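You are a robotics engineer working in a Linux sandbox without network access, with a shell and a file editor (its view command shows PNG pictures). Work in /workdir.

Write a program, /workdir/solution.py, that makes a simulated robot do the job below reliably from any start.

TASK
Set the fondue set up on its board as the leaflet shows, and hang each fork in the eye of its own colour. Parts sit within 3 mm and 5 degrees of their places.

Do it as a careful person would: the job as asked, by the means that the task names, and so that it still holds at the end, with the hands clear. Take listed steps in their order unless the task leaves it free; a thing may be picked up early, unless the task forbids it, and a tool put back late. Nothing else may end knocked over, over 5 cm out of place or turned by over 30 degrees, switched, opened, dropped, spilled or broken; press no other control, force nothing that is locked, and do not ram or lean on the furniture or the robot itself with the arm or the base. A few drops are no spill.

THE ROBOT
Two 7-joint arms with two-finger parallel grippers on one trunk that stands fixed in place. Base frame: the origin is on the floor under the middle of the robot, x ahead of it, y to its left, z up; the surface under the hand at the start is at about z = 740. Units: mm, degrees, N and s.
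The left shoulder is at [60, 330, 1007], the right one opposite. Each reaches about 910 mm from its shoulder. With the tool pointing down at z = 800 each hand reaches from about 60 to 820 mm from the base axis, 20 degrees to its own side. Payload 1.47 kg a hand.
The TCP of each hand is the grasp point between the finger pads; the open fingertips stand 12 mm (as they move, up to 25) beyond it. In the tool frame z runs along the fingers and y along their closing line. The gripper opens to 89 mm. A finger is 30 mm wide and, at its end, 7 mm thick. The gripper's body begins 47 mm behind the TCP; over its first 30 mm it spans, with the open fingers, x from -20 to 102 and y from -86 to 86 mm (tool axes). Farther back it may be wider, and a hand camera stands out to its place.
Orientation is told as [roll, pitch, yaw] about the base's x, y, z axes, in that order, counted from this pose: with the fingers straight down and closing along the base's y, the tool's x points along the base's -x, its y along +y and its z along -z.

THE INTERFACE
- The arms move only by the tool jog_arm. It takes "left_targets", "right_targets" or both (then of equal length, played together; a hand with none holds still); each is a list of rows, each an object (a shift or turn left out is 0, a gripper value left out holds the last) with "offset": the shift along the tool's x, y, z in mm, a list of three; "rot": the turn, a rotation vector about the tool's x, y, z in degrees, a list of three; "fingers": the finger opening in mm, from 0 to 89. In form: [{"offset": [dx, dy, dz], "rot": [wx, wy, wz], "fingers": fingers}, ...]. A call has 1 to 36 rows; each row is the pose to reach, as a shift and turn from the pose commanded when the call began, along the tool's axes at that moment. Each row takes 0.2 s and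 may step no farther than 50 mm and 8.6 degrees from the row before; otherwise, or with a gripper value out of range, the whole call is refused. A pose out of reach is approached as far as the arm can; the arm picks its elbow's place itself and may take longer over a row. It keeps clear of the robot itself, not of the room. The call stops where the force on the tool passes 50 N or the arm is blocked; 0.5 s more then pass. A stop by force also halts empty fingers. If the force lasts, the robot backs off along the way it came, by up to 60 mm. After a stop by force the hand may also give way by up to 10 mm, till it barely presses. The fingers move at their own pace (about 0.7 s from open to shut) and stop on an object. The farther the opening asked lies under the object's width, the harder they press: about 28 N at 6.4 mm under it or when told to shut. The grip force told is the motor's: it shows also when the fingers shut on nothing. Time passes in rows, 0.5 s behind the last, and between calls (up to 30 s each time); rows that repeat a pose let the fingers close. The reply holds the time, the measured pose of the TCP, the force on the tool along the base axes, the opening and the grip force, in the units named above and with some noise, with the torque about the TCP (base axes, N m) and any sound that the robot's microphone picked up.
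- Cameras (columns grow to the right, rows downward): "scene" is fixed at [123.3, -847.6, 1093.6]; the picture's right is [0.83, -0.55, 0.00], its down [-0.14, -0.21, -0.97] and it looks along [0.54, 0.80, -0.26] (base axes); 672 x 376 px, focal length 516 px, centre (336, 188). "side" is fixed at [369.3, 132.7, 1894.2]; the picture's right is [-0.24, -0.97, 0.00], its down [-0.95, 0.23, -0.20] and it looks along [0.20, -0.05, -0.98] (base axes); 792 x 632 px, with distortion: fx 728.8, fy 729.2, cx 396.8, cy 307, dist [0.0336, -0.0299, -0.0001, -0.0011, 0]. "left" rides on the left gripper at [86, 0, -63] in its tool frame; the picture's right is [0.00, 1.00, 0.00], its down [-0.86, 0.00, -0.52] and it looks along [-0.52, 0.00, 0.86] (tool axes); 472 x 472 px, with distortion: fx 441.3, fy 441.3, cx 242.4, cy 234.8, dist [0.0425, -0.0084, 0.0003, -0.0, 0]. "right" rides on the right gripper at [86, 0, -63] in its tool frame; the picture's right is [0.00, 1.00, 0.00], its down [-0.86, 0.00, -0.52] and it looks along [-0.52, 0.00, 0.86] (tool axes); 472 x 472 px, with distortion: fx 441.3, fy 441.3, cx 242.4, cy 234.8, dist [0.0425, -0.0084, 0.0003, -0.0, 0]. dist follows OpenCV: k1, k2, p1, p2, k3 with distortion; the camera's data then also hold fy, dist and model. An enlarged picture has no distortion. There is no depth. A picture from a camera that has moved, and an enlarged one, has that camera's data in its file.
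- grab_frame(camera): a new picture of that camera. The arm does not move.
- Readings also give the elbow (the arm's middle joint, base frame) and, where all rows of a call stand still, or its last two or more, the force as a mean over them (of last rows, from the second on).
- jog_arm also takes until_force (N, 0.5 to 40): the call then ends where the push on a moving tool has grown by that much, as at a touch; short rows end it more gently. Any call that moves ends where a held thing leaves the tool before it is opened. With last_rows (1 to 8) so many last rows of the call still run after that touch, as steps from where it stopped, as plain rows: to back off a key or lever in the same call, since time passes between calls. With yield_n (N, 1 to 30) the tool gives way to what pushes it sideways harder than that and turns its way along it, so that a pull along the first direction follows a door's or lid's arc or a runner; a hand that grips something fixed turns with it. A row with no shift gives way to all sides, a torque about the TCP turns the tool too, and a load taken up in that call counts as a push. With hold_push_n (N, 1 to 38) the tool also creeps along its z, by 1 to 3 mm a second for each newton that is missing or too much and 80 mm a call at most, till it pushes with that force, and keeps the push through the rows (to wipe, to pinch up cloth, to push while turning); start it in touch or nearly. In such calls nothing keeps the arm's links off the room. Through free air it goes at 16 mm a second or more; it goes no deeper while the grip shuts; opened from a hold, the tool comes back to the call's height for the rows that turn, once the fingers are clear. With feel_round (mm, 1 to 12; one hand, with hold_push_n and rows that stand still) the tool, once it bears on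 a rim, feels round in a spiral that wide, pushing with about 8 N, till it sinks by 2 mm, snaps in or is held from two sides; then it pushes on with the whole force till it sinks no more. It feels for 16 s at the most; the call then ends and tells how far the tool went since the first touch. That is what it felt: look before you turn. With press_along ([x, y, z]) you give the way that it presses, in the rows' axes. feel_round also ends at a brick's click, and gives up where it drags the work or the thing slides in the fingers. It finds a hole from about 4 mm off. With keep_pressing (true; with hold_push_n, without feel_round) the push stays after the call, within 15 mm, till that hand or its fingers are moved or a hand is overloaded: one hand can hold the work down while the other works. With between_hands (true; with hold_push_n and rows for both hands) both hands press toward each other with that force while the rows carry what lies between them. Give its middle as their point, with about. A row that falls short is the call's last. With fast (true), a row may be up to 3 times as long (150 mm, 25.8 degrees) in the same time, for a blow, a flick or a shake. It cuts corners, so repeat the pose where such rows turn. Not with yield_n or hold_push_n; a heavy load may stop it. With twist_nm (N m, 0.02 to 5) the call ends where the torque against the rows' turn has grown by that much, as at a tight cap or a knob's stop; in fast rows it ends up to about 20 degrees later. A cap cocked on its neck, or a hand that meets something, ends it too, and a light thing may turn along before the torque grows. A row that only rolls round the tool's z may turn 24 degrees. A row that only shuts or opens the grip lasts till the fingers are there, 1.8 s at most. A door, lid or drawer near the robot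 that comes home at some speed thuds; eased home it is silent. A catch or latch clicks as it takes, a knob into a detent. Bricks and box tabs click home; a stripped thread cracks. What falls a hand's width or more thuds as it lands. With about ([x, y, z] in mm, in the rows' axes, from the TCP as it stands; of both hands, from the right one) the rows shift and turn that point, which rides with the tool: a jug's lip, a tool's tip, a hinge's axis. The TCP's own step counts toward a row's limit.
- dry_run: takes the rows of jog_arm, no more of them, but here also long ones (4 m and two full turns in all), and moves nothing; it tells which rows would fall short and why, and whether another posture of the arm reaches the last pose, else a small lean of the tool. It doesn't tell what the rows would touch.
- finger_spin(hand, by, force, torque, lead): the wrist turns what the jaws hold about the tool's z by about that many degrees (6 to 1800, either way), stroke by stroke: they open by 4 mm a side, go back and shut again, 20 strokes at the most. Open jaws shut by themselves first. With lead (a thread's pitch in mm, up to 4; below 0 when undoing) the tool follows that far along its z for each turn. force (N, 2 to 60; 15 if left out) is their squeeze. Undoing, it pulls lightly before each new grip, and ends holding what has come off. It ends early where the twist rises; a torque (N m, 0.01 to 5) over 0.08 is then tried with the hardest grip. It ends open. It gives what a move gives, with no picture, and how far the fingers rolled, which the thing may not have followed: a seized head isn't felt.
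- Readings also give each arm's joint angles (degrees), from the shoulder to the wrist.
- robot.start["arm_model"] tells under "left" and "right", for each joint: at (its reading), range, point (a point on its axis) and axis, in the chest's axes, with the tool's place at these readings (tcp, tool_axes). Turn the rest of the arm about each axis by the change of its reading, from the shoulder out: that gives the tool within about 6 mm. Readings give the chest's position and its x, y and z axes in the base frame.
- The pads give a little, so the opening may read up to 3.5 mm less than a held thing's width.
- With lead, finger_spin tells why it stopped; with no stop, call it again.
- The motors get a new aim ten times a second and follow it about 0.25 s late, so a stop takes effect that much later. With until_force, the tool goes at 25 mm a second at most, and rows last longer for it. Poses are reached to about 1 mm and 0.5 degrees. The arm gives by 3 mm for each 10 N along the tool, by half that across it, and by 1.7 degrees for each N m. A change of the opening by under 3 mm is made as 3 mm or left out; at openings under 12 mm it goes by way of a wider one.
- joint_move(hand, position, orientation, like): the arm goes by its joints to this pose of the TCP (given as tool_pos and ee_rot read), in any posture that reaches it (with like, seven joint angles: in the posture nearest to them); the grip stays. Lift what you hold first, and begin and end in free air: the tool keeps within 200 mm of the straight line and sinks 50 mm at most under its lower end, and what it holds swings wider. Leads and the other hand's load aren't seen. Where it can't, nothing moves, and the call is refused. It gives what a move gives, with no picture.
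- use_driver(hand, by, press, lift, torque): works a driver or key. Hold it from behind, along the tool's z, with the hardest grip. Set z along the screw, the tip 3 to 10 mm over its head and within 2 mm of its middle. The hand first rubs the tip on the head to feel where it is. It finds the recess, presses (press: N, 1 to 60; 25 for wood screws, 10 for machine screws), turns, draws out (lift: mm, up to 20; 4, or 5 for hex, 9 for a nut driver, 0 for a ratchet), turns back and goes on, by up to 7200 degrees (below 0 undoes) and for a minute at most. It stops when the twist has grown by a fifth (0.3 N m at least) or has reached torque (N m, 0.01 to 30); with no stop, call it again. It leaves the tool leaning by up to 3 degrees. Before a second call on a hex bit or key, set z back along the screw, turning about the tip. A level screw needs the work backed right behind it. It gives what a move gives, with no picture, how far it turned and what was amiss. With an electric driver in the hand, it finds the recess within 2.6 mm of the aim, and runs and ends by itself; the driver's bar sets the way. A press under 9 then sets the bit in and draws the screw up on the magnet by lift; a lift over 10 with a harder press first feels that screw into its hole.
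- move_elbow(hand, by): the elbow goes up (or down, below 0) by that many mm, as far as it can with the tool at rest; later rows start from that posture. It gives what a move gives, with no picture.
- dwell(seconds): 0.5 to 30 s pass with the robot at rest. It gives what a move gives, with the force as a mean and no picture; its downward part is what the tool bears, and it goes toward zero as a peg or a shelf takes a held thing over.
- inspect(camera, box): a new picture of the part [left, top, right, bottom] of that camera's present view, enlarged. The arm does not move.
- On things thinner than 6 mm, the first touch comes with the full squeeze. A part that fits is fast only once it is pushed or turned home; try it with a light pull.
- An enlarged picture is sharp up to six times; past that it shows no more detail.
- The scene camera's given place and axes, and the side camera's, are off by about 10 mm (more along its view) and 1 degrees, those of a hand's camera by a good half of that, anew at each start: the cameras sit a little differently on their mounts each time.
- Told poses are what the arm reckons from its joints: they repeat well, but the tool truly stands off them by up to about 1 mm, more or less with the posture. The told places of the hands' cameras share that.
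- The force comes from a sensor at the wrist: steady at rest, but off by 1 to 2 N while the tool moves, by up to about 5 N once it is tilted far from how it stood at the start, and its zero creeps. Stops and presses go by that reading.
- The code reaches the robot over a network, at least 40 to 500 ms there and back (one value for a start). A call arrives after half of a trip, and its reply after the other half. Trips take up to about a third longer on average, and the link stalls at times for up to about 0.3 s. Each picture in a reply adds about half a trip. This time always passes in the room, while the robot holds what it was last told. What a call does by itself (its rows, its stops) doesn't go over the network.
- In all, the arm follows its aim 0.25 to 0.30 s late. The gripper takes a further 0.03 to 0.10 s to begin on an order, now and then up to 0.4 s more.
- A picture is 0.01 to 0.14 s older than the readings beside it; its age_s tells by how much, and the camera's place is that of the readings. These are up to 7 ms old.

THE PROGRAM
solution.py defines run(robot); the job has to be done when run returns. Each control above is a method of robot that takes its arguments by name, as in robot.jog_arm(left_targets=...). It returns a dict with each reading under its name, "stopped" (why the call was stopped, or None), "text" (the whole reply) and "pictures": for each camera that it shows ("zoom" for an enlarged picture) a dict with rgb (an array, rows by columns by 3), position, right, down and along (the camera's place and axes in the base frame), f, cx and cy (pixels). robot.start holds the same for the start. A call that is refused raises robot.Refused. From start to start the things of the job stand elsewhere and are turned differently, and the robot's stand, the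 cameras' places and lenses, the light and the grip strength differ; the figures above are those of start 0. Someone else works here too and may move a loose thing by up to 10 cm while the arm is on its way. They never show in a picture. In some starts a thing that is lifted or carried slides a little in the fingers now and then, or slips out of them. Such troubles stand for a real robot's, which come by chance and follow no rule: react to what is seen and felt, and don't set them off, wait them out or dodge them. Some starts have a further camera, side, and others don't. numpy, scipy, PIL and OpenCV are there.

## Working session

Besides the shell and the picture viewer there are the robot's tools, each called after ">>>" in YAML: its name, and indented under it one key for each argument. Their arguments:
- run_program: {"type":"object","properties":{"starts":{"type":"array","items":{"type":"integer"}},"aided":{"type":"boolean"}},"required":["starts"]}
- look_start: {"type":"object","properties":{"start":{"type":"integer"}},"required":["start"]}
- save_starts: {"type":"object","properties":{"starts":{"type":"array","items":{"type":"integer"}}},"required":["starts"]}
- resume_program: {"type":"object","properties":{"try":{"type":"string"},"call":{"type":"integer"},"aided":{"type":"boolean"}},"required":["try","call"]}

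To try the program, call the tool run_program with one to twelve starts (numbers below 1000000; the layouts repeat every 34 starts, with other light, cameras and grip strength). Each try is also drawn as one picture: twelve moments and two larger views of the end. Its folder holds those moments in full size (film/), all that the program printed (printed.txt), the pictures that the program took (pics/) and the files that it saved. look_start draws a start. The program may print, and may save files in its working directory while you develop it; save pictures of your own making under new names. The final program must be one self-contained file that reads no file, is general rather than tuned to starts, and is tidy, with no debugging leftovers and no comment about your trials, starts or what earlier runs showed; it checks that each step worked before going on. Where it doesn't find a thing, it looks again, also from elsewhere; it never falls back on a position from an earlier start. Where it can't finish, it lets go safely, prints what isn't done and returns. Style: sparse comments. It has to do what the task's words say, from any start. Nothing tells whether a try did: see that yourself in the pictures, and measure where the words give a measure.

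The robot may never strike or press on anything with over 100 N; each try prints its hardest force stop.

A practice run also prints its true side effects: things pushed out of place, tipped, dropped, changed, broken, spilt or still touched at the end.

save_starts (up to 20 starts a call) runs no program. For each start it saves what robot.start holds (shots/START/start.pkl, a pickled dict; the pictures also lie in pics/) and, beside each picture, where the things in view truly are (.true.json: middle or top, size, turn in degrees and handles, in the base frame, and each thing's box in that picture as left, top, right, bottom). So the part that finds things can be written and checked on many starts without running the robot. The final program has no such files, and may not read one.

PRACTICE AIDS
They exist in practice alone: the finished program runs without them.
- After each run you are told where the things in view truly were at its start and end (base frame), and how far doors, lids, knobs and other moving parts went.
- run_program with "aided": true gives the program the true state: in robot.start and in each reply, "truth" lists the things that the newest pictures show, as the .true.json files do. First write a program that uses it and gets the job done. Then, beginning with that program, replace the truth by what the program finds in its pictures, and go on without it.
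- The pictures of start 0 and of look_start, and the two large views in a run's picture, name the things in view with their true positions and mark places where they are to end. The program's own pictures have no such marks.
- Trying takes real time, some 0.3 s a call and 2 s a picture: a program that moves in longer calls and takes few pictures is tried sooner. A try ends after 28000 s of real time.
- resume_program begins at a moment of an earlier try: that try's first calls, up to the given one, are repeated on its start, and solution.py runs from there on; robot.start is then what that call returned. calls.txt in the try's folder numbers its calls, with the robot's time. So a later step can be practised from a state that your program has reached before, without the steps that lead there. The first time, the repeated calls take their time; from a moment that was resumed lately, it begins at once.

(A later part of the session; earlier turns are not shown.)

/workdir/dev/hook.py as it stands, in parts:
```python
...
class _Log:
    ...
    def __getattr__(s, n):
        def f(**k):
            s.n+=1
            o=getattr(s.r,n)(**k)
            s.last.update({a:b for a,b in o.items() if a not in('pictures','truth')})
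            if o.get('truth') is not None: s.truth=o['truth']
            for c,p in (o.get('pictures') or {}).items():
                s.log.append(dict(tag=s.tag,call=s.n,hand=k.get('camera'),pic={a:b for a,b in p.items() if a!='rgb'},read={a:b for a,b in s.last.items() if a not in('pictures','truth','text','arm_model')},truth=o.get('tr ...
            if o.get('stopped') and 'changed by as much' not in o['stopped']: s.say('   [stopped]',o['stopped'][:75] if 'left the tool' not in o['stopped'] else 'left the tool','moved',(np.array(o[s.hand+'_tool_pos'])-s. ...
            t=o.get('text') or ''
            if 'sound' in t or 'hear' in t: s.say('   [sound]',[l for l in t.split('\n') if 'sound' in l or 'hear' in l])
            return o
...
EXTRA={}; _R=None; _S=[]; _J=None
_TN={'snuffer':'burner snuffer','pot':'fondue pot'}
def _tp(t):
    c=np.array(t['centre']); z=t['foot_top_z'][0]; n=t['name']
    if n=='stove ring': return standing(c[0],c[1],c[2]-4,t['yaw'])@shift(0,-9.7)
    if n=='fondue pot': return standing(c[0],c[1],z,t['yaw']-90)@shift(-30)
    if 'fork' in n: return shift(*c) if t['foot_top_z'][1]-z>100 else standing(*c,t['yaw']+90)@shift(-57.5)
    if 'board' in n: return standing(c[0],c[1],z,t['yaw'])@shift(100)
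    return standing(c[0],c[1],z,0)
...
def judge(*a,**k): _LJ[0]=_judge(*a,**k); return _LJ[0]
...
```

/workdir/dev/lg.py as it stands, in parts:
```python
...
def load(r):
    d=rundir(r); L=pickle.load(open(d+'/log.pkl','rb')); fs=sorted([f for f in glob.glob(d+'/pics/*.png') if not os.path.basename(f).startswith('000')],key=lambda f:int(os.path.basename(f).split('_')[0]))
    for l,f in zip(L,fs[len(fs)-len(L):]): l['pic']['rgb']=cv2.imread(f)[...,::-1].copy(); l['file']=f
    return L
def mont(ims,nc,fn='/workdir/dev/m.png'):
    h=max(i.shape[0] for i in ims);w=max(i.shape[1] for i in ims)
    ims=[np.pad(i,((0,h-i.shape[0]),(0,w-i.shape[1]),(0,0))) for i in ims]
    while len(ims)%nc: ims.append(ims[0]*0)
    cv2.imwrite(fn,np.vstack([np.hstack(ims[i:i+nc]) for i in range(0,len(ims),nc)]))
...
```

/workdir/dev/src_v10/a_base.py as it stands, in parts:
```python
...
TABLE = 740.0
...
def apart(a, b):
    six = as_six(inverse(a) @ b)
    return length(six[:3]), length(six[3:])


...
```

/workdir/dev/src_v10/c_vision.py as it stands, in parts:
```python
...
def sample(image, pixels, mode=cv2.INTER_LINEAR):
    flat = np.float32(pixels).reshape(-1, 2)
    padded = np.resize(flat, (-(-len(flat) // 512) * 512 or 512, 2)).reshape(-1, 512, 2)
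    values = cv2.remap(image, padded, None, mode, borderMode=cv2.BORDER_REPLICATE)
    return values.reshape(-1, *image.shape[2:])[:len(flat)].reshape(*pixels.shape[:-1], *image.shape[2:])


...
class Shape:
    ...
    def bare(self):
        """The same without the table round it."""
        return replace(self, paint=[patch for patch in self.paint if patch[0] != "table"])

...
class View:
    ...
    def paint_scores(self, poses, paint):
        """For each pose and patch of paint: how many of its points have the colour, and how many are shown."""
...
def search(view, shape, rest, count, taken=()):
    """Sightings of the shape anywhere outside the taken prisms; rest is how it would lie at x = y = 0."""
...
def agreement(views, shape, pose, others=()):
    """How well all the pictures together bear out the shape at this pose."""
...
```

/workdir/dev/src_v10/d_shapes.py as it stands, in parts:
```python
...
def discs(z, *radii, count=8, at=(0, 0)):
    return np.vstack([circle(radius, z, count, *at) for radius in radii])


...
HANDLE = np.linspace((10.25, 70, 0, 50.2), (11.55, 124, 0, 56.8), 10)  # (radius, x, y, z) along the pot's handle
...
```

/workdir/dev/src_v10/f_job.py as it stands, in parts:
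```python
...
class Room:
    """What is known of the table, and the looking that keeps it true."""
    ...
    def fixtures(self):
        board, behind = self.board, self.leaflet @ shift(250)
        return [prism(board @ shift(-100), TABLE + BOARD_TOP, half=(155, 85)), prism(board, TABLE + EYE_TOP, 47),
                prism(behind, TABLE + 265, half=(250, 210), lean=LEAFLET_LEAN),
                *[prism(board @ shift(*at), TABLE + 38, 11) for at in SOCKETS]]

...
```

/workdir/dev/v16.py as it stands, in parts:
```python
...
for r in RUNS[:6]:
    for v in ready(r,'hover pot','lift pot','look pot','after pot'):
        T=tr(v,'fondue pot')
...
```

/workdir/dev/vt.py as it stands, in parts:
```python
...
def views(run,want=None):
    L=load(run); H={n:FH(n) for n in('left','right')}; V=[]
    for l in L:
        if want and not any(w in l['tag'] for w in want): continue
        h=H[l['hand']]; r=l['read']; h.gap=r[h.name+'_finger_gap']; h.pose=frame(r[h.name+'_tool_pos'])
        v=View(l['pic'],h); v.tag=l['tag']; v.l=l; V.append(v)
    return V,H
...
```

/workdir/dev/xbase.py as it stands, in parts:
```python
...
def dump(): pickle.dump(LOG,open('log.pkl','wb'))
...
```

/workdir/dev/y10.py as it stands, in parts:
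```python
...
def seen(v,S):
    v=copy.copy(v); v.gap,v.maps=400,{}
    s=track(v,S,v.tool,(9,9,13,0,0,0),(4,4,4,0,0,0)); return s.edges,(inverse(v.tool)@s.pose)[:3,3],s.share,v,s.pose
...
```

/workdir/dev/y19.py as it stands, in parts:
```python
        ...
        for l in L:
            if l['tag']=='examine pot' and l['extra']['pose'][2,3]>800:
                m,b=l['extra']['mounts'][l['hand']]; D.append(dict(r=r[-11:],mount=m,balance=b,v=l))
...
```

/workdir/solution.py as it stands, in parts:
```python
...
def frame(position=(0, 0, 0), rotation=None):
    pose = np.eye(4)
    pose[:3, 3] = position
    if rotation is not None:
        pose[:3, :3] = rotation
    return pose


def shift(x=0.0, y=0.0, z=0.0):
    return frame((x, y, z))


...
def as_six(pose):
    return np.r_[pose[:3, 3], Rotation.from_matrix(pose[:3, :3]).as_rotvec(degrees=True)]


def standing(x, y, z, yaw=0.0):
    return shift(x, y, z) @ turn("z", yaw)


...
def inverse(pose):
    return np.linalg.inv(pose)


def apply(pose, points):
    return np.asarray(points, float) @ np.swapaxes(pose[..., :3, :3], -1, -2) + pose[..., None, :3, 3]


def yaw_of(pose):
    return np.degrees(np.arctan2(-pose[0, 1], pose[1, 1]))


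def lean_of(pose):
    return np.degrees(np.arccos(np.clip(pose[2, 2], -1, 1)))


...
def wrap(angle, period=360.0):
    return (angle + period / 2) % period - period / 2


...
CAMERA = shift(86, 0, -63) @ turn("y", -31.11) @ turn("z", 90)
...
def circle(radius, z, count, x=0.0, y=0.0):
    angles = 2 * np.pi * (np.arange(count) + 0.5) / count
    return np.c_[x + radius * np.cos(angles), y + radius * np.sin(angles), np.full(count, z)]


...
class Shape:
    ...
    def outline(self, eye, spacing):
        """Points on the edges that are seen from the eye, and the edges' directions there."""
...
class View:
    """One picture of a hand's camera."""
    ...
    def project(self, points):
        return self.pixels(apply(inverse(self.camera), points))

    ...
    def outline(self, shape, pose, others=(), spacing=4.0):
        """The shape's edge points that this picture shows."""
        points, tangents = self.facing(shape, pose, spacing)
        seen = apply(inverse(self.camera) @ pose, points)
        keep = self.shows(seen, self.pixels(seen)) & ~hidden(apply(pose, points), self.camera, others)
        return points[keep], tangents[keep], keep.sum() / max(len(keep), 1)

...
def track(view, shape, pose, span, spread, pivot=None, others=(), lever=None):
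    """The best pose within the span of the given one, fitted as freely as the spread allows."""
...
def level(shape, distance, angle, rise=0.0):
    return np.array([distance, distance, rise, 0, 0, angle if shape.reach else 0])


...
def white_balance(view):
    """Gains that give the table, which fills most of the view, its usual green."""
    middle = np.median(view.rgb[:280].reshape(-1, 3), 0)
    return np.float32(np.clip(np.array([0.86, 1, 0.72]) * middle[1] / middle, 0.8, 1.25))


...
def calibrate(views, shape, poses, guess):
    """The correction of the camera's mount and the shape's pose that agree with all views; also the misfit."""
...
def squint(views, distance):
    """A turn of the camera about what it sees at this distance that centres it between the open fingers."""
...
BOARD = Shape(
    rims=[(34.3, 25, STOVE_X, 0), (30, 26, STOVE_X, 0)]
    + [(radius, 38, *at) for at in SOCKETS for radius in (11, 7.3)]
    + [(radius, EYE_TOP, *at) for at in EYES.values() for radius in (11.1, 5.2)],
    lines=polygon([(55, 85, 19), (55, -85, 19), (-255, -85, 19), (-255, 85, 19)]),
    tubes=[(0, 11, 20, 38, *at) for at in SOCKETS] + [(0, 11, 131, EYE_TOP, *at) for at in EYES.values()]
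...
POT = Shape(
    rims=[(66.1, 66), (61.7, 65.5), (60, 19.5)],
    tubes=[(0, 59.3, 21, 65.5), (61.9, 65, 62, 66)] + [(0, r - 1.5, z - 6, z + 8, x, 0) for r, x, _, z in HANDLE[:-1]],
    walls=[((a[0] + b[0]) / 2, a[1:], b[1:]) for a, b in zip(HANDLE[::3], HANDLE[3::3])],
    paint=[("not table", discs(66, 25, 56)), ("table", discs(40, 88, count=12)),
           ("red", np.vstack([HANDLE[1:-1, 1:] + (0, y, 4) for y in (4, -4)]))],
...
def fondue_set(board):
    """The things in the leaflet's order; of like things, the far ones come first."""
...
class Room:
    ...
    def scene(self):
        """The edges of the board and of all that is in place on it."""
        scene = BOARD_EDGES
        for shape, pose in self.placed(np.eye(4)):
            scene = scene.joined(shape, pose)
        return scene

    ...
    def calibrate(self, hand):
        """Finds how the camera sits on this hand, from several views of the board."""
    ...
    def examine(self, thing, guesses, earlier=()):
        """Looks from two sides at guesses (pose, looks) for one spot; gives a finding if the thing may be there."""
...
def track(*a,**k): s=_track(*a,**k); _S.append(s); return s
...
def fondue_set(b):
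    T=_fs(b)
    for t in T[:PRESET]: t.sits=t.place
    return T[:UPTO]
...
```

```bash
cd /workdir && ./build.sh && cmp solution.py dev/final_v10.py && cat runs/044_start638/pics/543_left.json; echo; cat dev/lg.py; cat dev/xbase.py; sed -n 1,83p src/d_shapes.py; sed -n 60,141p src/a_base.py; ls runs/044_start638/pics | grep png | sort -n | head -30 | tr '\n' ' '
```

```text
{"position": [659.7, 239.4, 1177.1], "right": [-0.9844, 0.1758, -0.0026], "down": [0.1581, 0.8778, -0.4522], "along": [-0.0772, -0.4455, -0.892], "f": 441.3, "cx": 242.4, "cy": 234.8, "fy": 441.3, "dist": [0.0425, -0.0084, 0.0003, -0.0, 0], "model": "radial", "age_s": 0.041}
import pickle,sys,cv2,numpy as np,glob,os
def rundir(r):
    return r if os.path.isdir(str(r)) else glob.glob('/workdir/runs/%03d_*'%int(r))[0]
def load(r):
    d=rundir(r); L=pickle.load(open(d+'/log.pkl','rb')); fs=sorted([f for f in glob.glob(d+'/pics/*.png') if not os.path.basename(f).startswith('000')],key=lambda f:int(os.path.basename(f).split('_')[0]))
    for l,f in zip(L,fs[len(fs)-len(L):]): l['pic']['rgb']=cv2.imread(f)[...,::-1].copy(); l['file']=f
    return L
def mont(ims,nc,fn='/workdir/dev/m.png'):
    h=max(i.shape[0] for i in ims);w=max(i.shape[1] for i in ims)
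    ims=[np.pad(i,((0,h-i.shape[0]),(0,w-i.shape[1]),(0,0))) for i in ims]
    while len(ims)%nc: ims.append(ims[0]*0)
    cv2.imwrite(fn,np.vstack([np.hstack(ims[i:i+nc]) for i in range(0,len(ims),nc)]))
if __name__=='__main__':
    L=load(sys.argv[1]); a=sys.argv[2]
    ids=[i for i,l in enumerate(L) if any(t in l['tag'] for t in a[1:].split(','))] if a[0]==':' else eval(a)
    nc=int(sys.argv[3]); sc=float(sys.argv[4]) if len(sys.argv)>4 else 1; ims=[]
    for i in ids:
        im=L[i]['pic']['rgb'][...,::-1].copy()
        if len(sys.argv)>5: im=(255*(im/255.)**float(sys.argv[5])).astype(np.uint8)
        im=cv2.resize(im,None,fx=sc,fy=sc,interpolation=cv2.INTER_AREA if sc<1 else cv2.INTER_CUBIC)
        cv2.putText(im,'%d %s'%(i,L[i]['tag']),(5,15),0,0.5,(255,0,255),1); ims.append(im)
    mont(ims,nc); print(len(L))
import numpy as np, cv2, pickle
from scipy.spatial.transform import Rotation as Rot
R0=np.diag([-1.,1,-1])
def ori(az,tilt):
    return Rot.from_euler('ZY',[az,-tilt],degrees=True).as_matrix()@np.diag([1.,-1,-1])
LOG=[]
class H:
    last=None
    def __init__(s,robot,n):
        s.r=robot; s.n=n; H.last=robot.start
        s.az=-180. if n=='left' else 180.; s.tilt=0.
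    @property
    def p(s): return np.array(H.last[s.n+'_tool_pos'])
    @property
    def R(s): return Rot.from_euler('xyz',H.last[s.n+'_ee_rot'],degrees=True).as_matrix()@R0
    def plan(s,p,az,tilt,step=40,fingers=None):
        p0=s.p; n=int(max(np.linalg.norm(p-p0)/step,(abs(az-s.az)+abs(tilt-s.tilt))/7.5))+1
        return [(p0+(p-p0)*k/n,ori(s.az+(az-s.az)*k/n,s.tilt+(tilt-s.tilt)*k/n)) for k in range(1,n+1)]
    def rows(s,P,fingers=None):
        p0,R=s.p,s.R
        rows=[dict(offset=(R.T@(q-p0)).tolist(),rot=Rot.from_matrix(R.T@Q).as_rotvec(degrees=True).tolist()) for q,Q in P]
        if fingers is not None:
            for r in rows: r['fingers']=fingers
        return rows
    def go(s,p,az=None,tilt=None,step=40,fingers=None,**kw):
        p=np.array(p,float); az=s.az if az is None else az; tilt=s.tilt if tilt is None else tilt
        P=s.plan(p,az,tilt,step)
        if not kw: P=P+[P[-1]]*3
        for i in range(0,len(P),20):
            H.last=s.r.jog_arm(**{s.n+'_targets':s.rows(P[i:i+20],fingers)},**kw)
            if H.last['stopped']: print('STOP',H.last['stopped']); break
        s.az,s.tilt=az,tilt
        e=np.linalg.norm(s.p-p); a=np.degrees(Rot.from_matrix(s.R.T@ori(az,tilt)).magnitude())
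        if e>1.5 or a>1: print('off',s.n,p,az,tilt,round(e,1),round(a,1),H.last[s.n+'_joint angles'])
        return H.last
    def grip(s,w):
        H.last=s.r.jog_arm(**{s.n+'_targets':[dict(fingers=w)]}); return H.last
    def camto(s,target,dist,az,tilt,**kw):
        R=ori(az,tilt); c=np.array(target,float)-R@np.array([-.517,0,.856])*dist
        return s.go(c-R@np.array([86,0,-63.]),az,tilt,**kw)
    def pic(s,tag,box=None):
        r=s.r.grab_frame(camera=s.n) if box is None else s.r.inspect(camera=s.n,box=box)
        p=r['pictures'][s.n if box is None else 'zoom']
        LOG.append(dict(tag=tag,hand=s.n,pic=p,read={k:v for k,v in H.last.items() if k not in('pictures','truth','text')},truth=r.get('truth')))
        return p
def dump(): pickle.dump(LOG,open('log.pkl','wb'))
def truth(robot):
    T={}
    for t in robot.start['truth']: T.setdefault(t['name'],[]).append(t)
    return T

# ---------------------------------------------------------------- the set

def spot(angle, radius, x=0.0):
    return x + radius * np.cos(np.radians(angle)), radius * np.sin(np.radians(angle))


def discs(z, *radii, count=8, at=(0, 0)):
    return np.vstack([circle(radius, z, count, *at) for radius in radii])


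def upright(radius, low, high):
    return radius, (0, 0, low), (0, 0, high)


def polygon(corners):
    return list(zip(corners, np.roll(corners, 1, 0)))


FINGERTIPS = Shape(lines=[np.multiply(line, (1, side, 1)) for side in (1, -1) for line in (
    [(-10, 44.5, 9.9), (12.5, 44.5, 9.9)], [(12.6, 48, 12.4), (12.6, 52.5, 12.4)],
    [(-12.6, 44.5, 7.9), (-13.5, 44.5, -2.1)])])

# The board's frame lies on the table under the fork tree; x points away from the stove, y to the back.
STOVE_X = -162.0
BOARD_TOP = 20.0
SOCKETS = [spot(angle, 62, STOVE_X) for angle in (90, 210, 330)]
EYES = {colour: spot(60 * i, 36) for i, colour in enumerate(("red", "yellow", "green", "blue", "white", "purple"))}
EYE_TOP = 145.0
LUGS = [spot(angle, 62) for angle in (90, 210, 330)]
RACK = 21.0  # the height of the forks' axes as they are laid out

BOARD = Shape(
    rims=[(34.3, 25, STOVE_X, 0), (30, 26, STOVE_X, 0)]
    + [(radius, 38, *at) for at in SOCKETS for radius in (11, 7.3)]
    + [(radius, EYE_TOP, *at) for at in EYES.values() for radius in (11.1, 5.2)],
    lines=polygon([(55, 85, 19), (55, -85, 19), (-255, -85, 19), (-255, 85, 19)]),
    tubes=[(0, 11, 20, 38, *at) for at in SOCKETS] + [(0, 11, 131, EYE_TOP, *at) for at in EYES.values()]
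    + [(0, 26, 133, 143), (0, 6, 20, 133)],
    paint=[("dark", discs(EYE_TOP, 6, count=5))]
    + [(colour, discs(EYE_TOP, 8, count=5, at=at)) for colour, at in EYES.items()],
    reach=60)
BOARD_EDGES = replace(BOARD, paint=[])
EYE_RIMS = Backdrop(np.vstack([circle(11.1, EYE_TOP, 48, *at) for at in EYES.values()]))
BOWL = Shape(
    rims=[(29, 26), (26, 26), (29, 1)], tubes=[(25, 29, 0, 26), (0, 29, 0, 3)], walls=[upright(29, 1, 25)],
    paint=[("not table", discs(24, 6, 24)), ("wood", discs(24, 8, 20)), ("table", discs(8, 38, count=12))])
TIN = Shape(
    rims=[(23.5, 32), (20.4, 32), (23.5, 1)], tubes=[(0, 23.5, 0, 32)], walls=[upright(23.5, 1, 31)],
    paint=[("not table", discs(31, 6, 18)), ("blue", discs(28, 4, 12)), ("table", discs(10, 34, count=12))])
COVER = Shape(
    rims=[(28, 14), (13.7, 14), (29, 0.2)], tubes=[(13, 28.6, 0, 14)], walls=[upright(29, 1, 13)],
    paint=[("not table", discs(14, 17, 26)), ("wood", discs(14, 16.5, 26)), ("not wood", discs(7, 4)),
           ("table", discs(5, 37, count=12))])
SNUFFER = Shape(
    rims=[(18.2, 9), (18.9, 6), (6.1, 24), (7.9, 22), (12, 1.4)], walls=[upright(7.9, 10, 22), upright(12, 1.5, 5.5)],
    tubes=[(0, 18.7, 5.8, 8.8), (0, 7.8, 8, 22.3), (0, 11.9, 1.3, 6.5)],
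    paint=[("dark", discs(20, 2, 6)), ("not table", discs(8, 14)), ("table", discs(3, 27, count=12))])
LEG = Shape(
    rims=[(2.5, 80), (4, 78.3), (4, 70), (5.8, 70), (5.9, 1.2)], tubes=[(0, 5.8, 0, 70), (0, 3.9, 70, 78.3)],
    walls=[upright(5.9, 3, 69), upright(4, 71, 78)], paint=[("dark", np.vstack([discs(z, 4.7) for z in (15, 40, 66)]))])
LEG_LYING = replace(LEG, reach=60, paint=[
    ("dark", segment((0, 0, 30), (0, 0, 40), 3)), ("dark", segment((0, 0, 0), (0, 0, 68), 8)),
    ("not dark", np.vstack([segment((0, y, -10), (0, y, 80), 5) for y in (14, -14)] + [(0, 0, -9), (0, 0, 86)]))])
PIN = Shape(rims=[(2.5, 80)], walls=[upright(4, 71, 78)])
LEG_IN_BLOCK = Shape(
    rims=[(4, 78.3), (5.8, 70), (6.1, 20)], tubes=LEG.tubes, walls=[upright(5.9, 22, 69)],
    paint=[("dark", discs(45, 3)), ("dark", discs(27, 3)), ("not dark", discs(80, 1, count=4)),
           ("not dark", discs(45, 13, count=12)), ("pale", discs(21, 15, count=12))])
RING = Shape(
    rims=[(54, 8), (54, 0), (43.9, 8), (42, 6), (42, 0)]
    + [(radius, z, *at) for at in LUGS for radius in (11.5, 4.9) for z in (0, 8)],
    tubes=[(44, 53.8, 0, 8.4), (42.2, 53.8, -0.4, 6.2)] + [(5.1, 11.3, -0.4, 8.4, *at) for at in LUGS],
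    paint=[("dark", discs(8, 48, count=16)), ("dark", np.vstack([discs(8, 8, count=5, at=at) for at in LUGS])),
           ("not dark", discs(6, 30, 64, count=12))],
    reach=62, period=120, contrast=0.9)
SLAT_TOP = np.vstack([segment((-60, y, 12), (60, y, 12), 12) for y in (13, -13)])
SLAT = Shape(  # the ring is laid out on it
    lines=polygon([(60, 19, 12), (60, -19, 12), (-60, -19, 12), (-60, 19, 12)]),
    paint=[("pale", SLAT_TOP), ("not table", SLAT_TOP), ("not pale", SLAT_TOP * (1.25, 2, 1)),
           ("not pale", np.array([(x, y, 12) for x in (66, -66) for y in (10, 0, -10)]))],
    reach=60)
HANDLE = np.linspace((10.25, 70, 0, 50.2), (11.55, 124, 0, 56.8), 10)  # (radius, x, y, z) along the pot's handle

def as_six(pose):
    return np.r_[pose[:3, 3], Rotation.from_matrix(pose[:3, :3]).as_rotvec(degrees=True)]


def standing(x, y, z, yaw=0.0):
    return shift(x, y, z) @ turn("z", yaw)


def pointing(bearing, tilt):
    """Fingers down, then tilted towards the bearing; the camera is on that side."""
    return turn("z", bearing) @ turn("y", -tilt) @ turn("x", 180)


def at_height(pose, z):
    return shift(z=z - pose[2, 3]) @ pose


def inverse(pose):
    return np.linalg.inv(pose)


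def apply(pose, points):
    return np.asarray(points, float) @ np.swapaxes(pose[..., :3, :3], -1, -2) + pose[..., None, :3, 3]


def yaw_of(pose):
    return np.degrees(np.arctan2(-pose[0, 1], pose[1, 1]))


def lean_of(pose):
    return np.degrees(np.arccos(np.clip(pose[2, 2], -1, 1)))


def lies(pose):
    return lean_of(pose) > 40


def unrolled(pose):
    """The pose turned about its own z so that its x points as far up as it can."""
    return pose @ turn("z", np.degrees(np.arctan2(pose[2, 1], pose[2, 0])))


def turned_like(place, pose, period):
    """The place, in that one of its equal turns that is nearest to the pose."""
    swing = yaw_of(pose) - yaw_of(place)
    return place @ turn("z", swing - wrap(swing, period) if period else swing)


def wrap(angle, period=360.0):
    return (angle + period / 2) % period - period / 2


def length(vectors):
    return np.linalg.norm(vectors, axis=-1)


def unit(vectors):
    return vectors / (length(vectors)[..., None] + 1e-9)


def apart(a, b):
    six = as_six(inverse(a) @ b)
    return length(six[:3]), length(six[3:])


def offset(a, b):
    """Level distance between two poses."""
    return length(a[:2, 3] - b[:2, 3])


def between(a, b, shares):
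    """Poses on the straight way from a to b; both may be stacks of poses."""
    shares = np.asarray(shares, float)[:, None]
    spin = Rotation.from_matrix(np.swapaxes(a[..., :3, :3], -1, -2) @ b[..., :3, :3]).as_rotvec()
    spins = spin[..., None, :] * shares
    poses = np.zeros(spins.shape[:-1] + (4, 4))
    turns = Rotation.from_rotvec(spins.reshape(-1, 3)).as_matrix().reshape(spins.shape + (3,))
    poses[..., :3, :3] = a[..., None, :3, :3] @ turns
    poses[..., 3] = a[..., None, :, 3] + (b - a)[..., None, :, 3] * shares
    return poses

000_left.png 000_right.png 000_scene.png 000_side.png 005_left.png 008_left.png 012_left.png 016_left.png 021_right.png 024_right.png 028_right.png 031_right.png 035_right.png 039_right.png 042_right.png 047_right.png 051_right.png 059_left.png 062_left.png 066_left.png 070_left.png 074_left.png 079_left.png 081_left.png 094_left.png 099_left.png 116_left.png 123_left.png 125_left.png 131_left.png 
```

```bash
cd /workdir && cat > dev/off.py <<'EOF'
# offline views of an unaided run, with the cameras calibrated as the program does it
import sys,json,glob,cv2,numpy as np
sys.path.insert(0,'/workdir')
import solution as S
from solution import *
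np.set_printoptions(precision=1,suppress=True,linewidth=190)
class H:
    def __init__(s,n): s.name=n; s.mount=np.eye(4); s.balance=np.ones(3,np.float32); s.gap=89; s.pose=np.eye(4)
HS={n:H(n) for n in('left','right')}
def view(run,num,gap=89):
    f=glob.glob('%s/pics/%03d_*.png'%(run,num))[0]; p=json.load(open(f[:-3]+'json')); p['rgb']=cv2.imread(f)[...,::-1].copy()
    h=HS[f.split('_')[-1][:-4]]; h.gap=gap
    R=Rotation.from_matrix(np.transpose([p[k] for k in('right','down','along')])).as_matrix()
    h.pose=frame(p['position'],R)@inverse(CAMERA)
    v=View(p,h); v.src=p['rgb']; return v
def cal(run,st,nums,board):
    sv=[view(run,n) for n in st]; h=sv[0].hand; h.balance=np.median([white_balance(v) for v in sv],0)
    vs=[view(run,n) for n in nums]; ps=[track(v,BOARD,board,level(BOARD,22,4,12),(10,10,10,1,1,3)).pose for v in vs]
    b,c,m=calibrate(vs,BOARD,ps,board); h.mount=c; h.mount=h.mount@squint(sv,310); print(h.name,as_six(h.mount),b[:3,3],m); return b
def draw(v,items,sc=2):
    im=cv2.resize(v.src[...,::-1].copy(),None,fx=sc,fy=sc,interpolation=cv2.INTER_CUBIC)
    for shape,pose,col in items:
        pts=v.outline(shape,pose)[0]
        for q in v.project(apply(pose,pts)): cv2.circle(im,tuple(int(x) for x in (q+.5)*sc),1,col,-1)
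    return im
EOF
cat > dev/p1.py <<'EOF'
from off import *
from lg import mont
R='/workdir/runs/044_start638'
b=standing(660,0,740,-90)@shift(100)
b=cal(R,(21,24,28,31),(35,39,42,47,51),b); b=cal(R,(5,8,12,16),(59,62,66,70,74),b)
class Rm(Job):
    def __init__(s): s.hands=list(HS.values()); s.parked=set(); s.surveyed=True; s.board_in_doubt=False; s.brink=330; s.slat=None
r=Rm(); r.board=b; r.leaflet=shift(840,0,740); r.things=fondue_set(b)
for t in r.things[:8]: t.sits=t.place
pot=r.things[8]; ims=[]
for a,c,d in((482,486,492),(497,501,506),(512,517,524)):
    q=[view(R,a),view(R,c)]; r.view_of=lambda *x,**k:q.pop(0)
    f=r.examine(pot,[(r.board@pot.place,POT.bare)])
    p=f.seen.pose; print('rel',(inverse(r.board@pot.place)@p)[:3,3],'lean %.1f yaw %.1f'%(lean_of(p),wrap(yaw_of(p)-yaw_of(r.board@pot.place))),'e %.2f p %.2f'%(f.seen.edges,f.seen.paint),len(f.looks.paint))
    v=view(R,d,26); others=[(r.scene(),r.board)]
    s=track(v,f.looks,p,level(f.looks,12,6),level(f.looks,3,2),others=others); print('  confirm e %.2f p %.2f'%(s.edges,s.paint),as_six(inverse(p)@s.pose))
    ims+=[draw(w,[(POT,p,(255,0,0))],1) for w in f.views]+[draw(v,[(POT,p,(255,0,0)),(POT,s.pose,(0,255,0))],1)]
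mont(ims,3)
EOF
cd dev && python p1.py
```

```text
right [-0.6  5.4 -7.9  0.4  0.2 -0.8] [659.1 -98.9 740. ] 0.41202312766421956
left [ 0.8  2.7 -7.1  0.5 -0.2  0.2] [ 660.3 -100.4  740. ] 0.3161972461987255
rel [-10.4 -22.1   7.9] lean 21.5 yaw -22.2 e 0.96 p 0.66 2
  confirm e 0.93 p 0.43 [ 0.2 -0.2 -0.1  0.   0.  -0.1]
rel [-10.6 -22.2   8. ] lean 21.5 yaw -22.1 e 0.95 p 0.66 2
  confirm e 0.96 p 0.43 [ 0.3 -0.1 -0.   0.   0.1 -0.2]
rel [-10.4 -22.    7.8] lean 21.4 yaw -22.1 e 0.96 p 0.66 2
  confirm e 0.93 p 0.62 [ 3.8 -0.8 -0.3 -0.  -0.8  1.9]
```

View /workdir/dev/m.png

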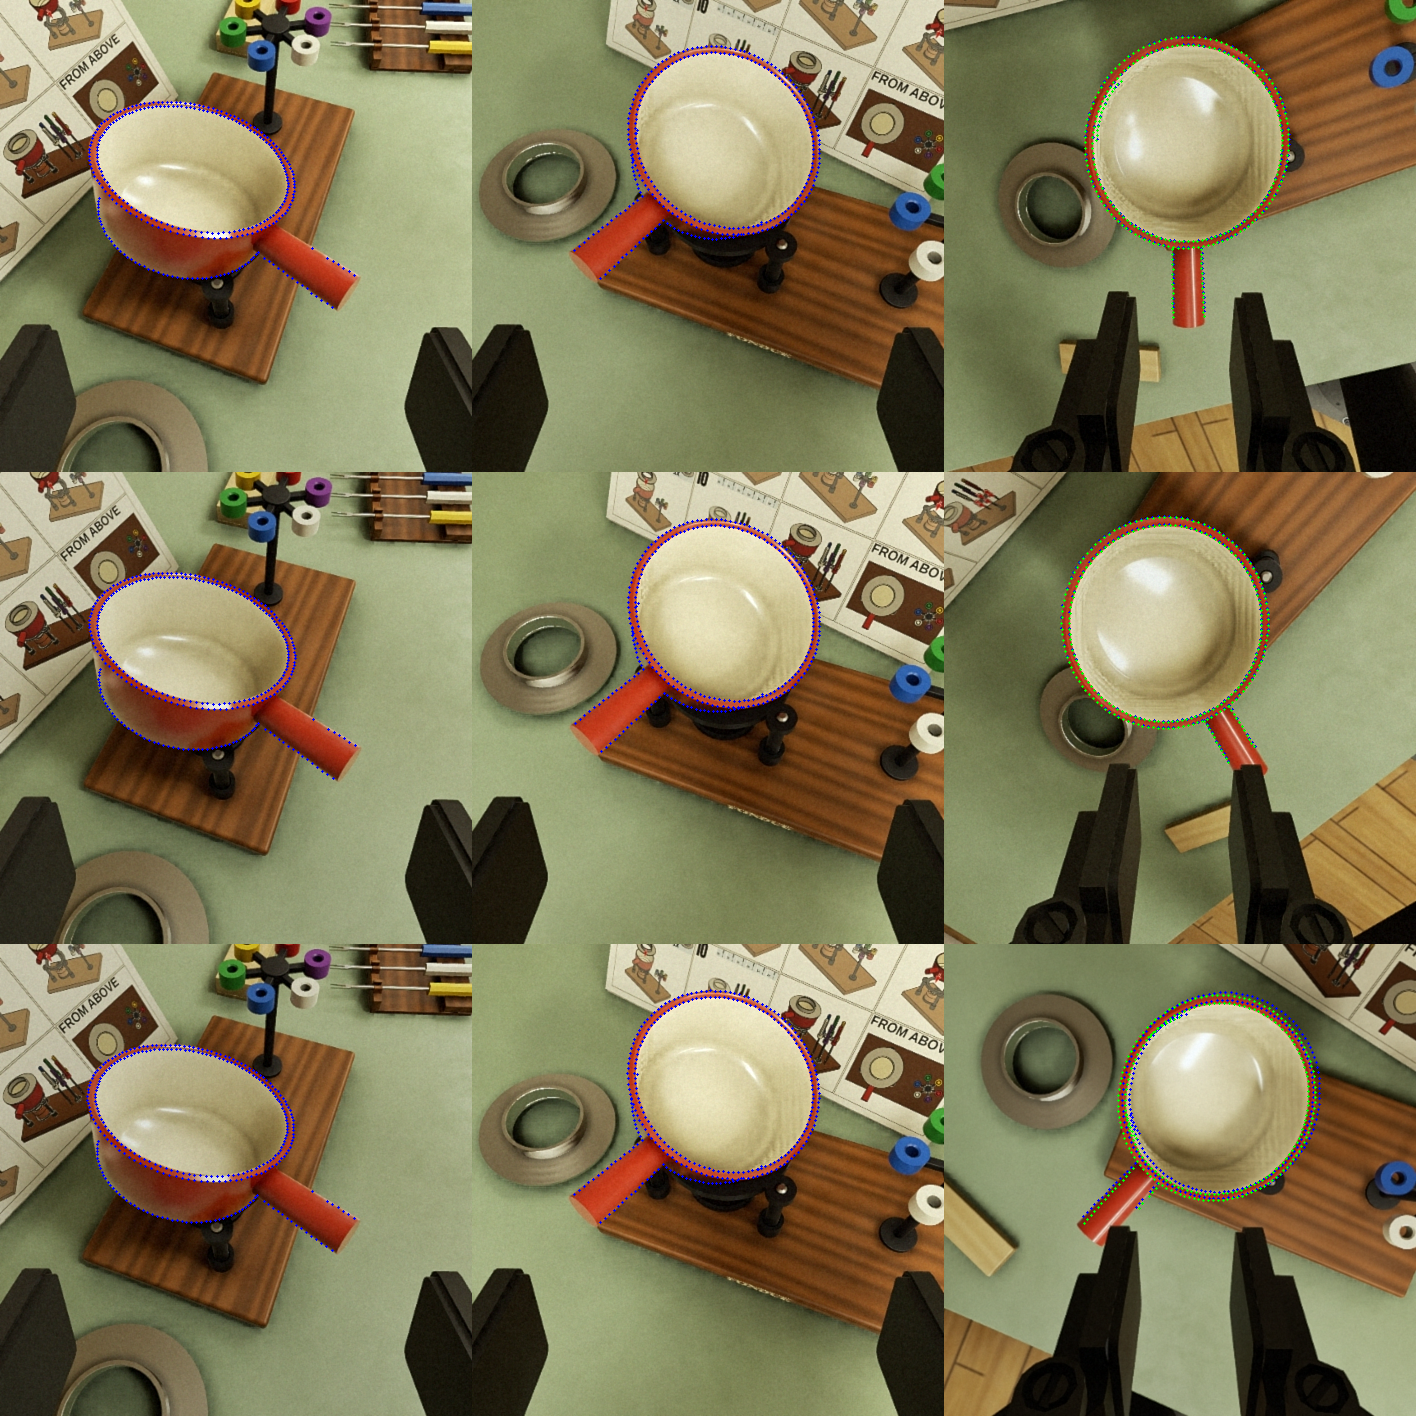

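```bash
cd /workdir && cat >> dev/p1.py <<'EOF'
print({n:h.balance for n,h in HS.items()})
np.set_printoptions(precision=2)
for n,g in((482,89),(486,89),(492,26),(506,26),(524,26)):
    v=view(R,n,g); h,c=v.paint_scores(p[None],POT.bare.paint); print(n,(h/c).ravel(),c.ravel())
    hsv=cv2.cvtColor(cv2.GaussianBlur(v.rgb,(0,0),1)*v.hand.balance,cv2.COLOR_RGB2HSV)
    for k in (0,1): x=sample(hsv,v.project(apply(p,POT.bare.paint[k][1]))); print('    ',np.percentile(x,[15,50,85],axis=0).T.tolist())
EOF
cd dev && python p1.py | tail -16 | sed 's/\([0-9]\.[0-9][0-9]\)[0-9]*/\1/g'
```

```text
{'left': array([0.9, 1. , 1.1], dtype=float32), 'right': array([0.9, 1. , 1. ], dtype=float32)}
482 [0.32 1.  ] [1. 1.]
     [[74.61, 91.32, 126.38], [0.11, 0.18, 0.25], [0.65, 0.75, 0.85]]
     [[11.77, 12.13, 12.49], [0.77, 0.81, 0.84], [0.57, 0.62, 0.66]]
486 [0.38 0.96] [1. 1.]
     [[77.89, 99.02, 127.81], [0.11, 0.15, 0.25], [0.65, 0.77, 0.84]]
     [[12.27, 12.63, 13.07], [0.74, 0.80, 0.85], [0.61, 0.63, 0.65]]
492 [0.34 0.53] [1. 1.]
     [[70.77, 86.31, 116.31], [0.12, 0.20, 0.28], [0.58, 0.69, 0.78]]
     [[11.34, 13.09, 15.60], [0.34, 0.57, 0.81], [0.58, 0.61, 0.69]]
506 [0.41 0.64] [1.   0.56]
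     [[72.32, 90.49, 128.34], [0.11, 0.18, 0.28], [0.61, 0.71, 0.80]]
     [[11.58, 13.77, 14.92], [0.45, 0.50, 0.78], [0.52, 0.60, 0.66]]
524 [0.47 0.58] [1.   0.75]
     [[62.41, 71.99, 91.20], [0.15, 0.24, 0.31], [0.58, 0.70, 0.82]]
     [[10.85, 14.50, 21.87], [0.22, 0.60, 0.87], [0.58, 0.66, 0.78]]
```

```bash
cd /workdir/dev && cat > p2.py <<'EOF'
from off import *
import lg,pickle,os
def tp(t):
    c=np.array(t['centre']); z=t['foot_top_z'][0]
    return standing(c[0],c[1],z,t['yaw']-90)@shift(-30)
out=[]
for d in sorted(glob.glob('/workdir/runs/0[23]*')):
    if not os.path.exists(d+'/log.pkl'): continue
    try: L=lg.load(d)
    except Exception as e: continue
    M=[l['extra']['mounts'] for l in L if l.get('extra') and 'mounts' in l['extra']]
    if not M: continue
    M=M[-1]
    for l in L:
        if not l.get('truth') or l['hand'] not in HS or 'dist' not in l['pic']: continue
        if not(l['tag']=='survey' or l['tag'] in('look pot','examine pot','find pot')): continue
        T=[t for t in l['truth'] if t['name']=='fondue pot']
        if not T or T[0].get('tilt',0)>2: continue
        h=HS[l['hand']]; h.mount,h.balance=M[h.name]; h.gap=l['read'][h.name+'_finger_gap']; p=l['pic']
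        h.pose=frame(p['position'],Rotation.from_matrix(np.transpose([p[k] for k in('right','down','along')])).as_matrix())@inverse(CAMERA)
        v=View(p,h); P=tp(T[0])
        if v.outline(POT,P)[2]<0.4: continue
        s=track(v,replace(POT,paint=[]),P,level(POT,4,2),level(POT,3,2))
        if s.edges<0.5: continue
        out.append((os.path.basename(d),l['tag'],l['file'],{k:x for k,x in p.items() if k!='rgb'},h.name,h.mount,h.balance,h.gap,s.pose,s.edges))
pickle.dump(out,open('potpaint.pkl','wb')); print(len(out),len({o[0] for o in out}))
EOF
time python p2.py
cat > p3.py <<'EOF'
from off import *
import pickle
O=pickle.load(open('potpaint.pkl','rb')); np.set_printoptions(precision=2)
RIM=[("red",discs(z,r,count=24)) for z,r in((66,64),(68,64),(67,65))]
res={}
for d,tag,f,p,n,m,b,g,P,e in O:
    h=HS[n]; h.mount,h.balance,h.gap=m,b,g; p=dict(p,rgb=cv2.imread(f)[...,::-1].copy())
    h.pose=frame(p['position'],Rotation.from_matrix(np.transpose([p[k] for k in('right','down','along')])).as_matrix())@inverse(CAMERA)
    v=View(p,h); hh,c=v.paint_scores(P[None],POT.paint+RIM)
    res.setdefault(tag,[]).append(np.r_[np.where(c>0.5,hh/np.maximum(c,.01),np.nan).ravel(),judge(v,POT,P).paint,judge(v,POT.bare,P).paint,e])
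for t,a in res.items():
    print(t,len(a)); print(np.nanpercentile(np.array(a),[0,2,10,50],axis=0))
EOF
python p3.py
```

```text
460 76
survey 136
[[0.17 0.9  0.5  0.34 0.31 0.18 0.57 0.24 0.87]
 [0.23 0.94 0.51 0.51 0.43 0.25 0.6  0.3  0.89]
 [0.3  0.96 0.57 0.59 0.5  0.33 0.65 0.45 0.92]
 [0.48 1.   1.   0.79 0.71 0.46 0.81 0.7  0.94]]
look pot 158
[[0.32 0.58 0.46 0.55 0.47 0.29 0.56 0.33 0.79]
 [0.34 0.63 0.5  0.66 0.5  0.41 0.58 0.43 0.85]
 [0.46 0.76 0.52 0.78 0.61 0.47 0.64 0.53 0.88]
 [0.62 0.96 1.   0.93 0.83 0.67 0.79 0.74 0.93]]
examine pot 158
[[0.06 0.07 0.57 0.42 0.16 0.22 0.44 0.48 0.81]
 [0.15 0.13 0.88 0.47 0.3  0.31 0.48 0.55 0.87]
 [0.19 0.19 1.   0.68 0.42 0.42 0.51 0.59 0.89]
 [0.36 0.37 1.   0.8  0.54 0.53 0.57 0.67 0.91]]
find pot 8
[[0.54 0.93 0.93 0.85 0.81 0.59 0.77 0.65 0.94]
 [0.56 0.93 0.94 0.85 0.82 0.6  0.78 0.67 0.94]
 [0.64 0.94 0.94 0.85 0.83 0.64 0.82 0.76 0.94]
 [0.77 0.98 1.   0.93 0.93 0.78 0.91 0.88 0.95]]
real	2m12.822s
user	2m5.213s
sys	0m3.112s
```

```bash
cd /workdir/dev && nproc && cat > p4.py <<'EOF'
from off import *
import pickle
from multiprocessing import Pool
O=pickle.load(open('potpaint.pkl','rb')); np.set_printoptions(precision=2)
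hd=POT.paint[2]; tb=POT.paint[1]
hd2=("red", np.vstack([HANDLE[1:-1, 1:] + (0, y, 2) for y in (7,-7)]))
V={'old':POT.paint,
 'mix':[("not table",np.vstack([discs(66,45),discs(66,64,count=24)])),tb,hd],
 'mix2':[("not table",np.vstack([discs(66,45),discs(66,64,count=24)])),tb,hd2],
 'rim':[("not table",discs(66,64,count=24)),tb,hd2]}
def f(o):
    d,tag,f,p,n,m,b,g,P,e=o; cv2.setNumThreads(1)
    h=HS[n]; h.mount,h.balance,h.gap=m,b,g; p=dict(p,rgb=cv2.imread(f)[...,::-1].copy())
    h.pose=frame(p['position'],Rotation.from_matrix(np.transpose([p[k] for k in('right','down','along')])).as_matrix())@inverse(CAMERA)
    v=View(p,h); r={}
    for k,paint in V.items():
        s=replace(POT,paint=paint); hh,c=v.paint_scores(P[None],paint); q=bad=np.nan
        if tag=='survey':
            S=search(v,s,shift(z=TABLE),2); ok=[x for x in S if apart(x.pose,P)[0]<4 and apart(x.pose,P)[1]<4]
            q=max([x.quality for x in ok],default=0); bad=max([x.quality for x in S if not any(x is y for y in ok)],default=0)
        r[k]=np.r_[np.where(c>0.5,hh/np.maximum(c,.01),np.nan).ravel(),judge(v,s,P).paint,judge(v,s.bare,P).paint,q,q-bad]
    return tag,r
if __name__=='__main__':
    R=Pool(4).map(f,O)
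    for t in('survey','look pot','examine pot'):
        for k in V:
            a=np.array([r[k] for tag,r in R if tag==t]); print(t,k,*np.nanpercentile(a,[0,3,50],axis=0))
EOF
time OMP_NUM_THREADS=1 python p4.py 2>/dev/null
```

```text
2
survey old [ 0.17  0.9   0.5   0.57  0.24  0.   -0.91] [ 0.26  0.95  0.51  0.6   0.34  0.   -0.85] [0.48 1.   1.   0.81 0.7  0.86 0.14]
survey mix [ 0.76  0.9   0.5   0.7   0.52  0.   -0.97] [ 0.83  0.95  0.51  0.77  0.62  0.   -0.94] [0.91 1.   1.   0.96 0.94 0.95 0.14]
survey mix2 [ 0.76  0.9   0.79  0.86  0.52  0.   -0.97] [ 0.83  0.95  0.9   0.92  0.83  0.   -0.94] [0.91 1.   1.   0.96 0.94 0.95 0.18]
survey rim [ 0.99  0.9   0.79  0.91  0.67  0.   -0.98] [ 0.99  0.95  0.9   0.97  0.91  0.   -0.97] [1.   1.   1.   1.   1.   0.97 0.16]
look pot old [0.32 0.58 0.46 0.56 0.33  nan  nan] [0.35 0.64 0.5  0.6  0.44  nan  nan] [0.62 0.96 1.   0.79 0.74  nan  nan]
look pot mix [0.67 0.58 0.46 0.67 0.62  nan  nan] [0.82 0.64 0.5  0.72 0.69  nan  nan] [0.91 0.96 1.   0.89 0.93  nan  nan]
look pot mix2 [0.67 0.58 0.24 0.59 0.51  nan  nan] [0.82 0.64 0.5  0.72 0.72  nan  nan] [0.91 0.96 0.99 0.91 0.93  nan  nan]
look pot rim [0.75 0.58 0.24 0.63 0.56  nan  nan] [1.   0.64 0.5  0.76 0.77  nan  nan] [1.   0.96 0.99 0.94 1.    nan  nan]
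examine pot old [0.06 0.07 0.57 0.44 0.48  nan  nan] [0.16 0.14 0.94 0.48 0.57  nan  nan] [0.36 0.37 1.   0.57 0.67  nan  nan]
examine pot mix [0.76 0.07 0.57 0.63 0.71  nan  nan] [0.78 0.14 0.94 0.66 0.87  nan  nan] [0.84 0.37 1.   0.73 0.92  nan  nan]
examine pot mix2 [0.76 0.07 0.8  0.63 0.81  nan  nan] [0.78 0.14 0.92 0.66 0.87  nan  nan] [0.84 0.37 1.   0.73 0.92  nan  nan]
examine pot rim [0.96 0.07 0.8  0.68 0.89  nan  nan] [0.99 0.14 0.92 0.71 0.95  nan  nan] [1.   0.37 1.   0.79 1.    nan  nan]
real	3m25.695s
user	6m24.424s
sys	0m7.469s
```

```bash
cd /workdir/dev && cat > p5.py <<'EOF'
from off import *
import pickle,lg,os
from multiprocessing import Pool
from p4 import V
del V['rim']
def tp(t):
    c=np.array(t['centre']); z=t['foot_top_z'][0]
    return standing(c[0],c[1],z,t['yaw']-90)@shift(-30)
def f(d):
    cv2.setNumThreads(1)
    try: L=lg.load(d)
    except Exception: return None
    E=[l['extra'] for l in L if l.get('extra') and 'mounts' in l['extra'] and l['extra'].get('leaflet') is not None and l['tag']!='board']
    if not E: return None
    M=E[0]['mounts']; views=[]; P=None
    for l in L[:8]:
        if l['tag']!='survey' or not l.get('truth'): continue
        T=[t for t in l['truth'] if t['name']=='fondue pot']
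        if T: P=tp(T[0])
        h=HS[l['hand']]; h.mount,h.balance=M[h.name]; h.gap=89; p=l['pic']
        h.pose=frame(p['position'],Rotation.from_matrix(np.transpose([p[k] for k in('right','down','along')])).as_matrix())@inverse(CAMERA)
        views.append(View(p,h))
    if P is None or P[2,3]>745: return None
    r=Room.__new__(Room); r.board,r.leaflet=E[0]['board'],E[0]['leaflet']; taken=r.fixtures(); out={}
    for k,paint in V.items():
        s=replace(POT,paint=paint); F=[(0.6*agreement(views,s,x.pose).quality+0.4*x.quality,x.pose) for v in views for x in search(v,s,shift(z=TABLE),2,taken)]
        ok=[q for q,p in F if apart(p,P)[0]<8 and apart(p,P)[1]<6]; bad=[q for q,p in F if not(apart(p,P)[0]<8 and apart(p,P)[1]<6)]; far=[q for q,p in F if apart(p,P)[0]>40]
        out[k]=(max(ok,default=0),max(bad,default=0),max(far,default=0))
    return os.path.basename(d),out
if __name__=='__main__':
    D=[d for d in sorted(glob.glob('/workdir/runs/0[23]*')) if os.path.exists(d+'/log.pkl')]
    R=[r for r in Pool(2).map(f,D[-64:],1) if r]; np.set_printoptions(precision=2); print(len(R))
    for k in V:
        a=np.array([r[1][k] for r in R]); print(k,'ok',np.percentile(a[:,0],[0,5,50]),'lead over any',np.percentile(a[:,0]-a[:,1],[0,5,50]),'far',np.percentile(a[:,2],[50,95,100]),[r[0] for r in R if r[1][k][0]<=r[1][k][1]])
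EOF
time OMP_NUM_THREADS=1 python p5.py 2>&1 | tail
```

```text
Still running in the background as job /tmp/bash_jobs.1000/ec081208dfc9 (pid 14545).
```

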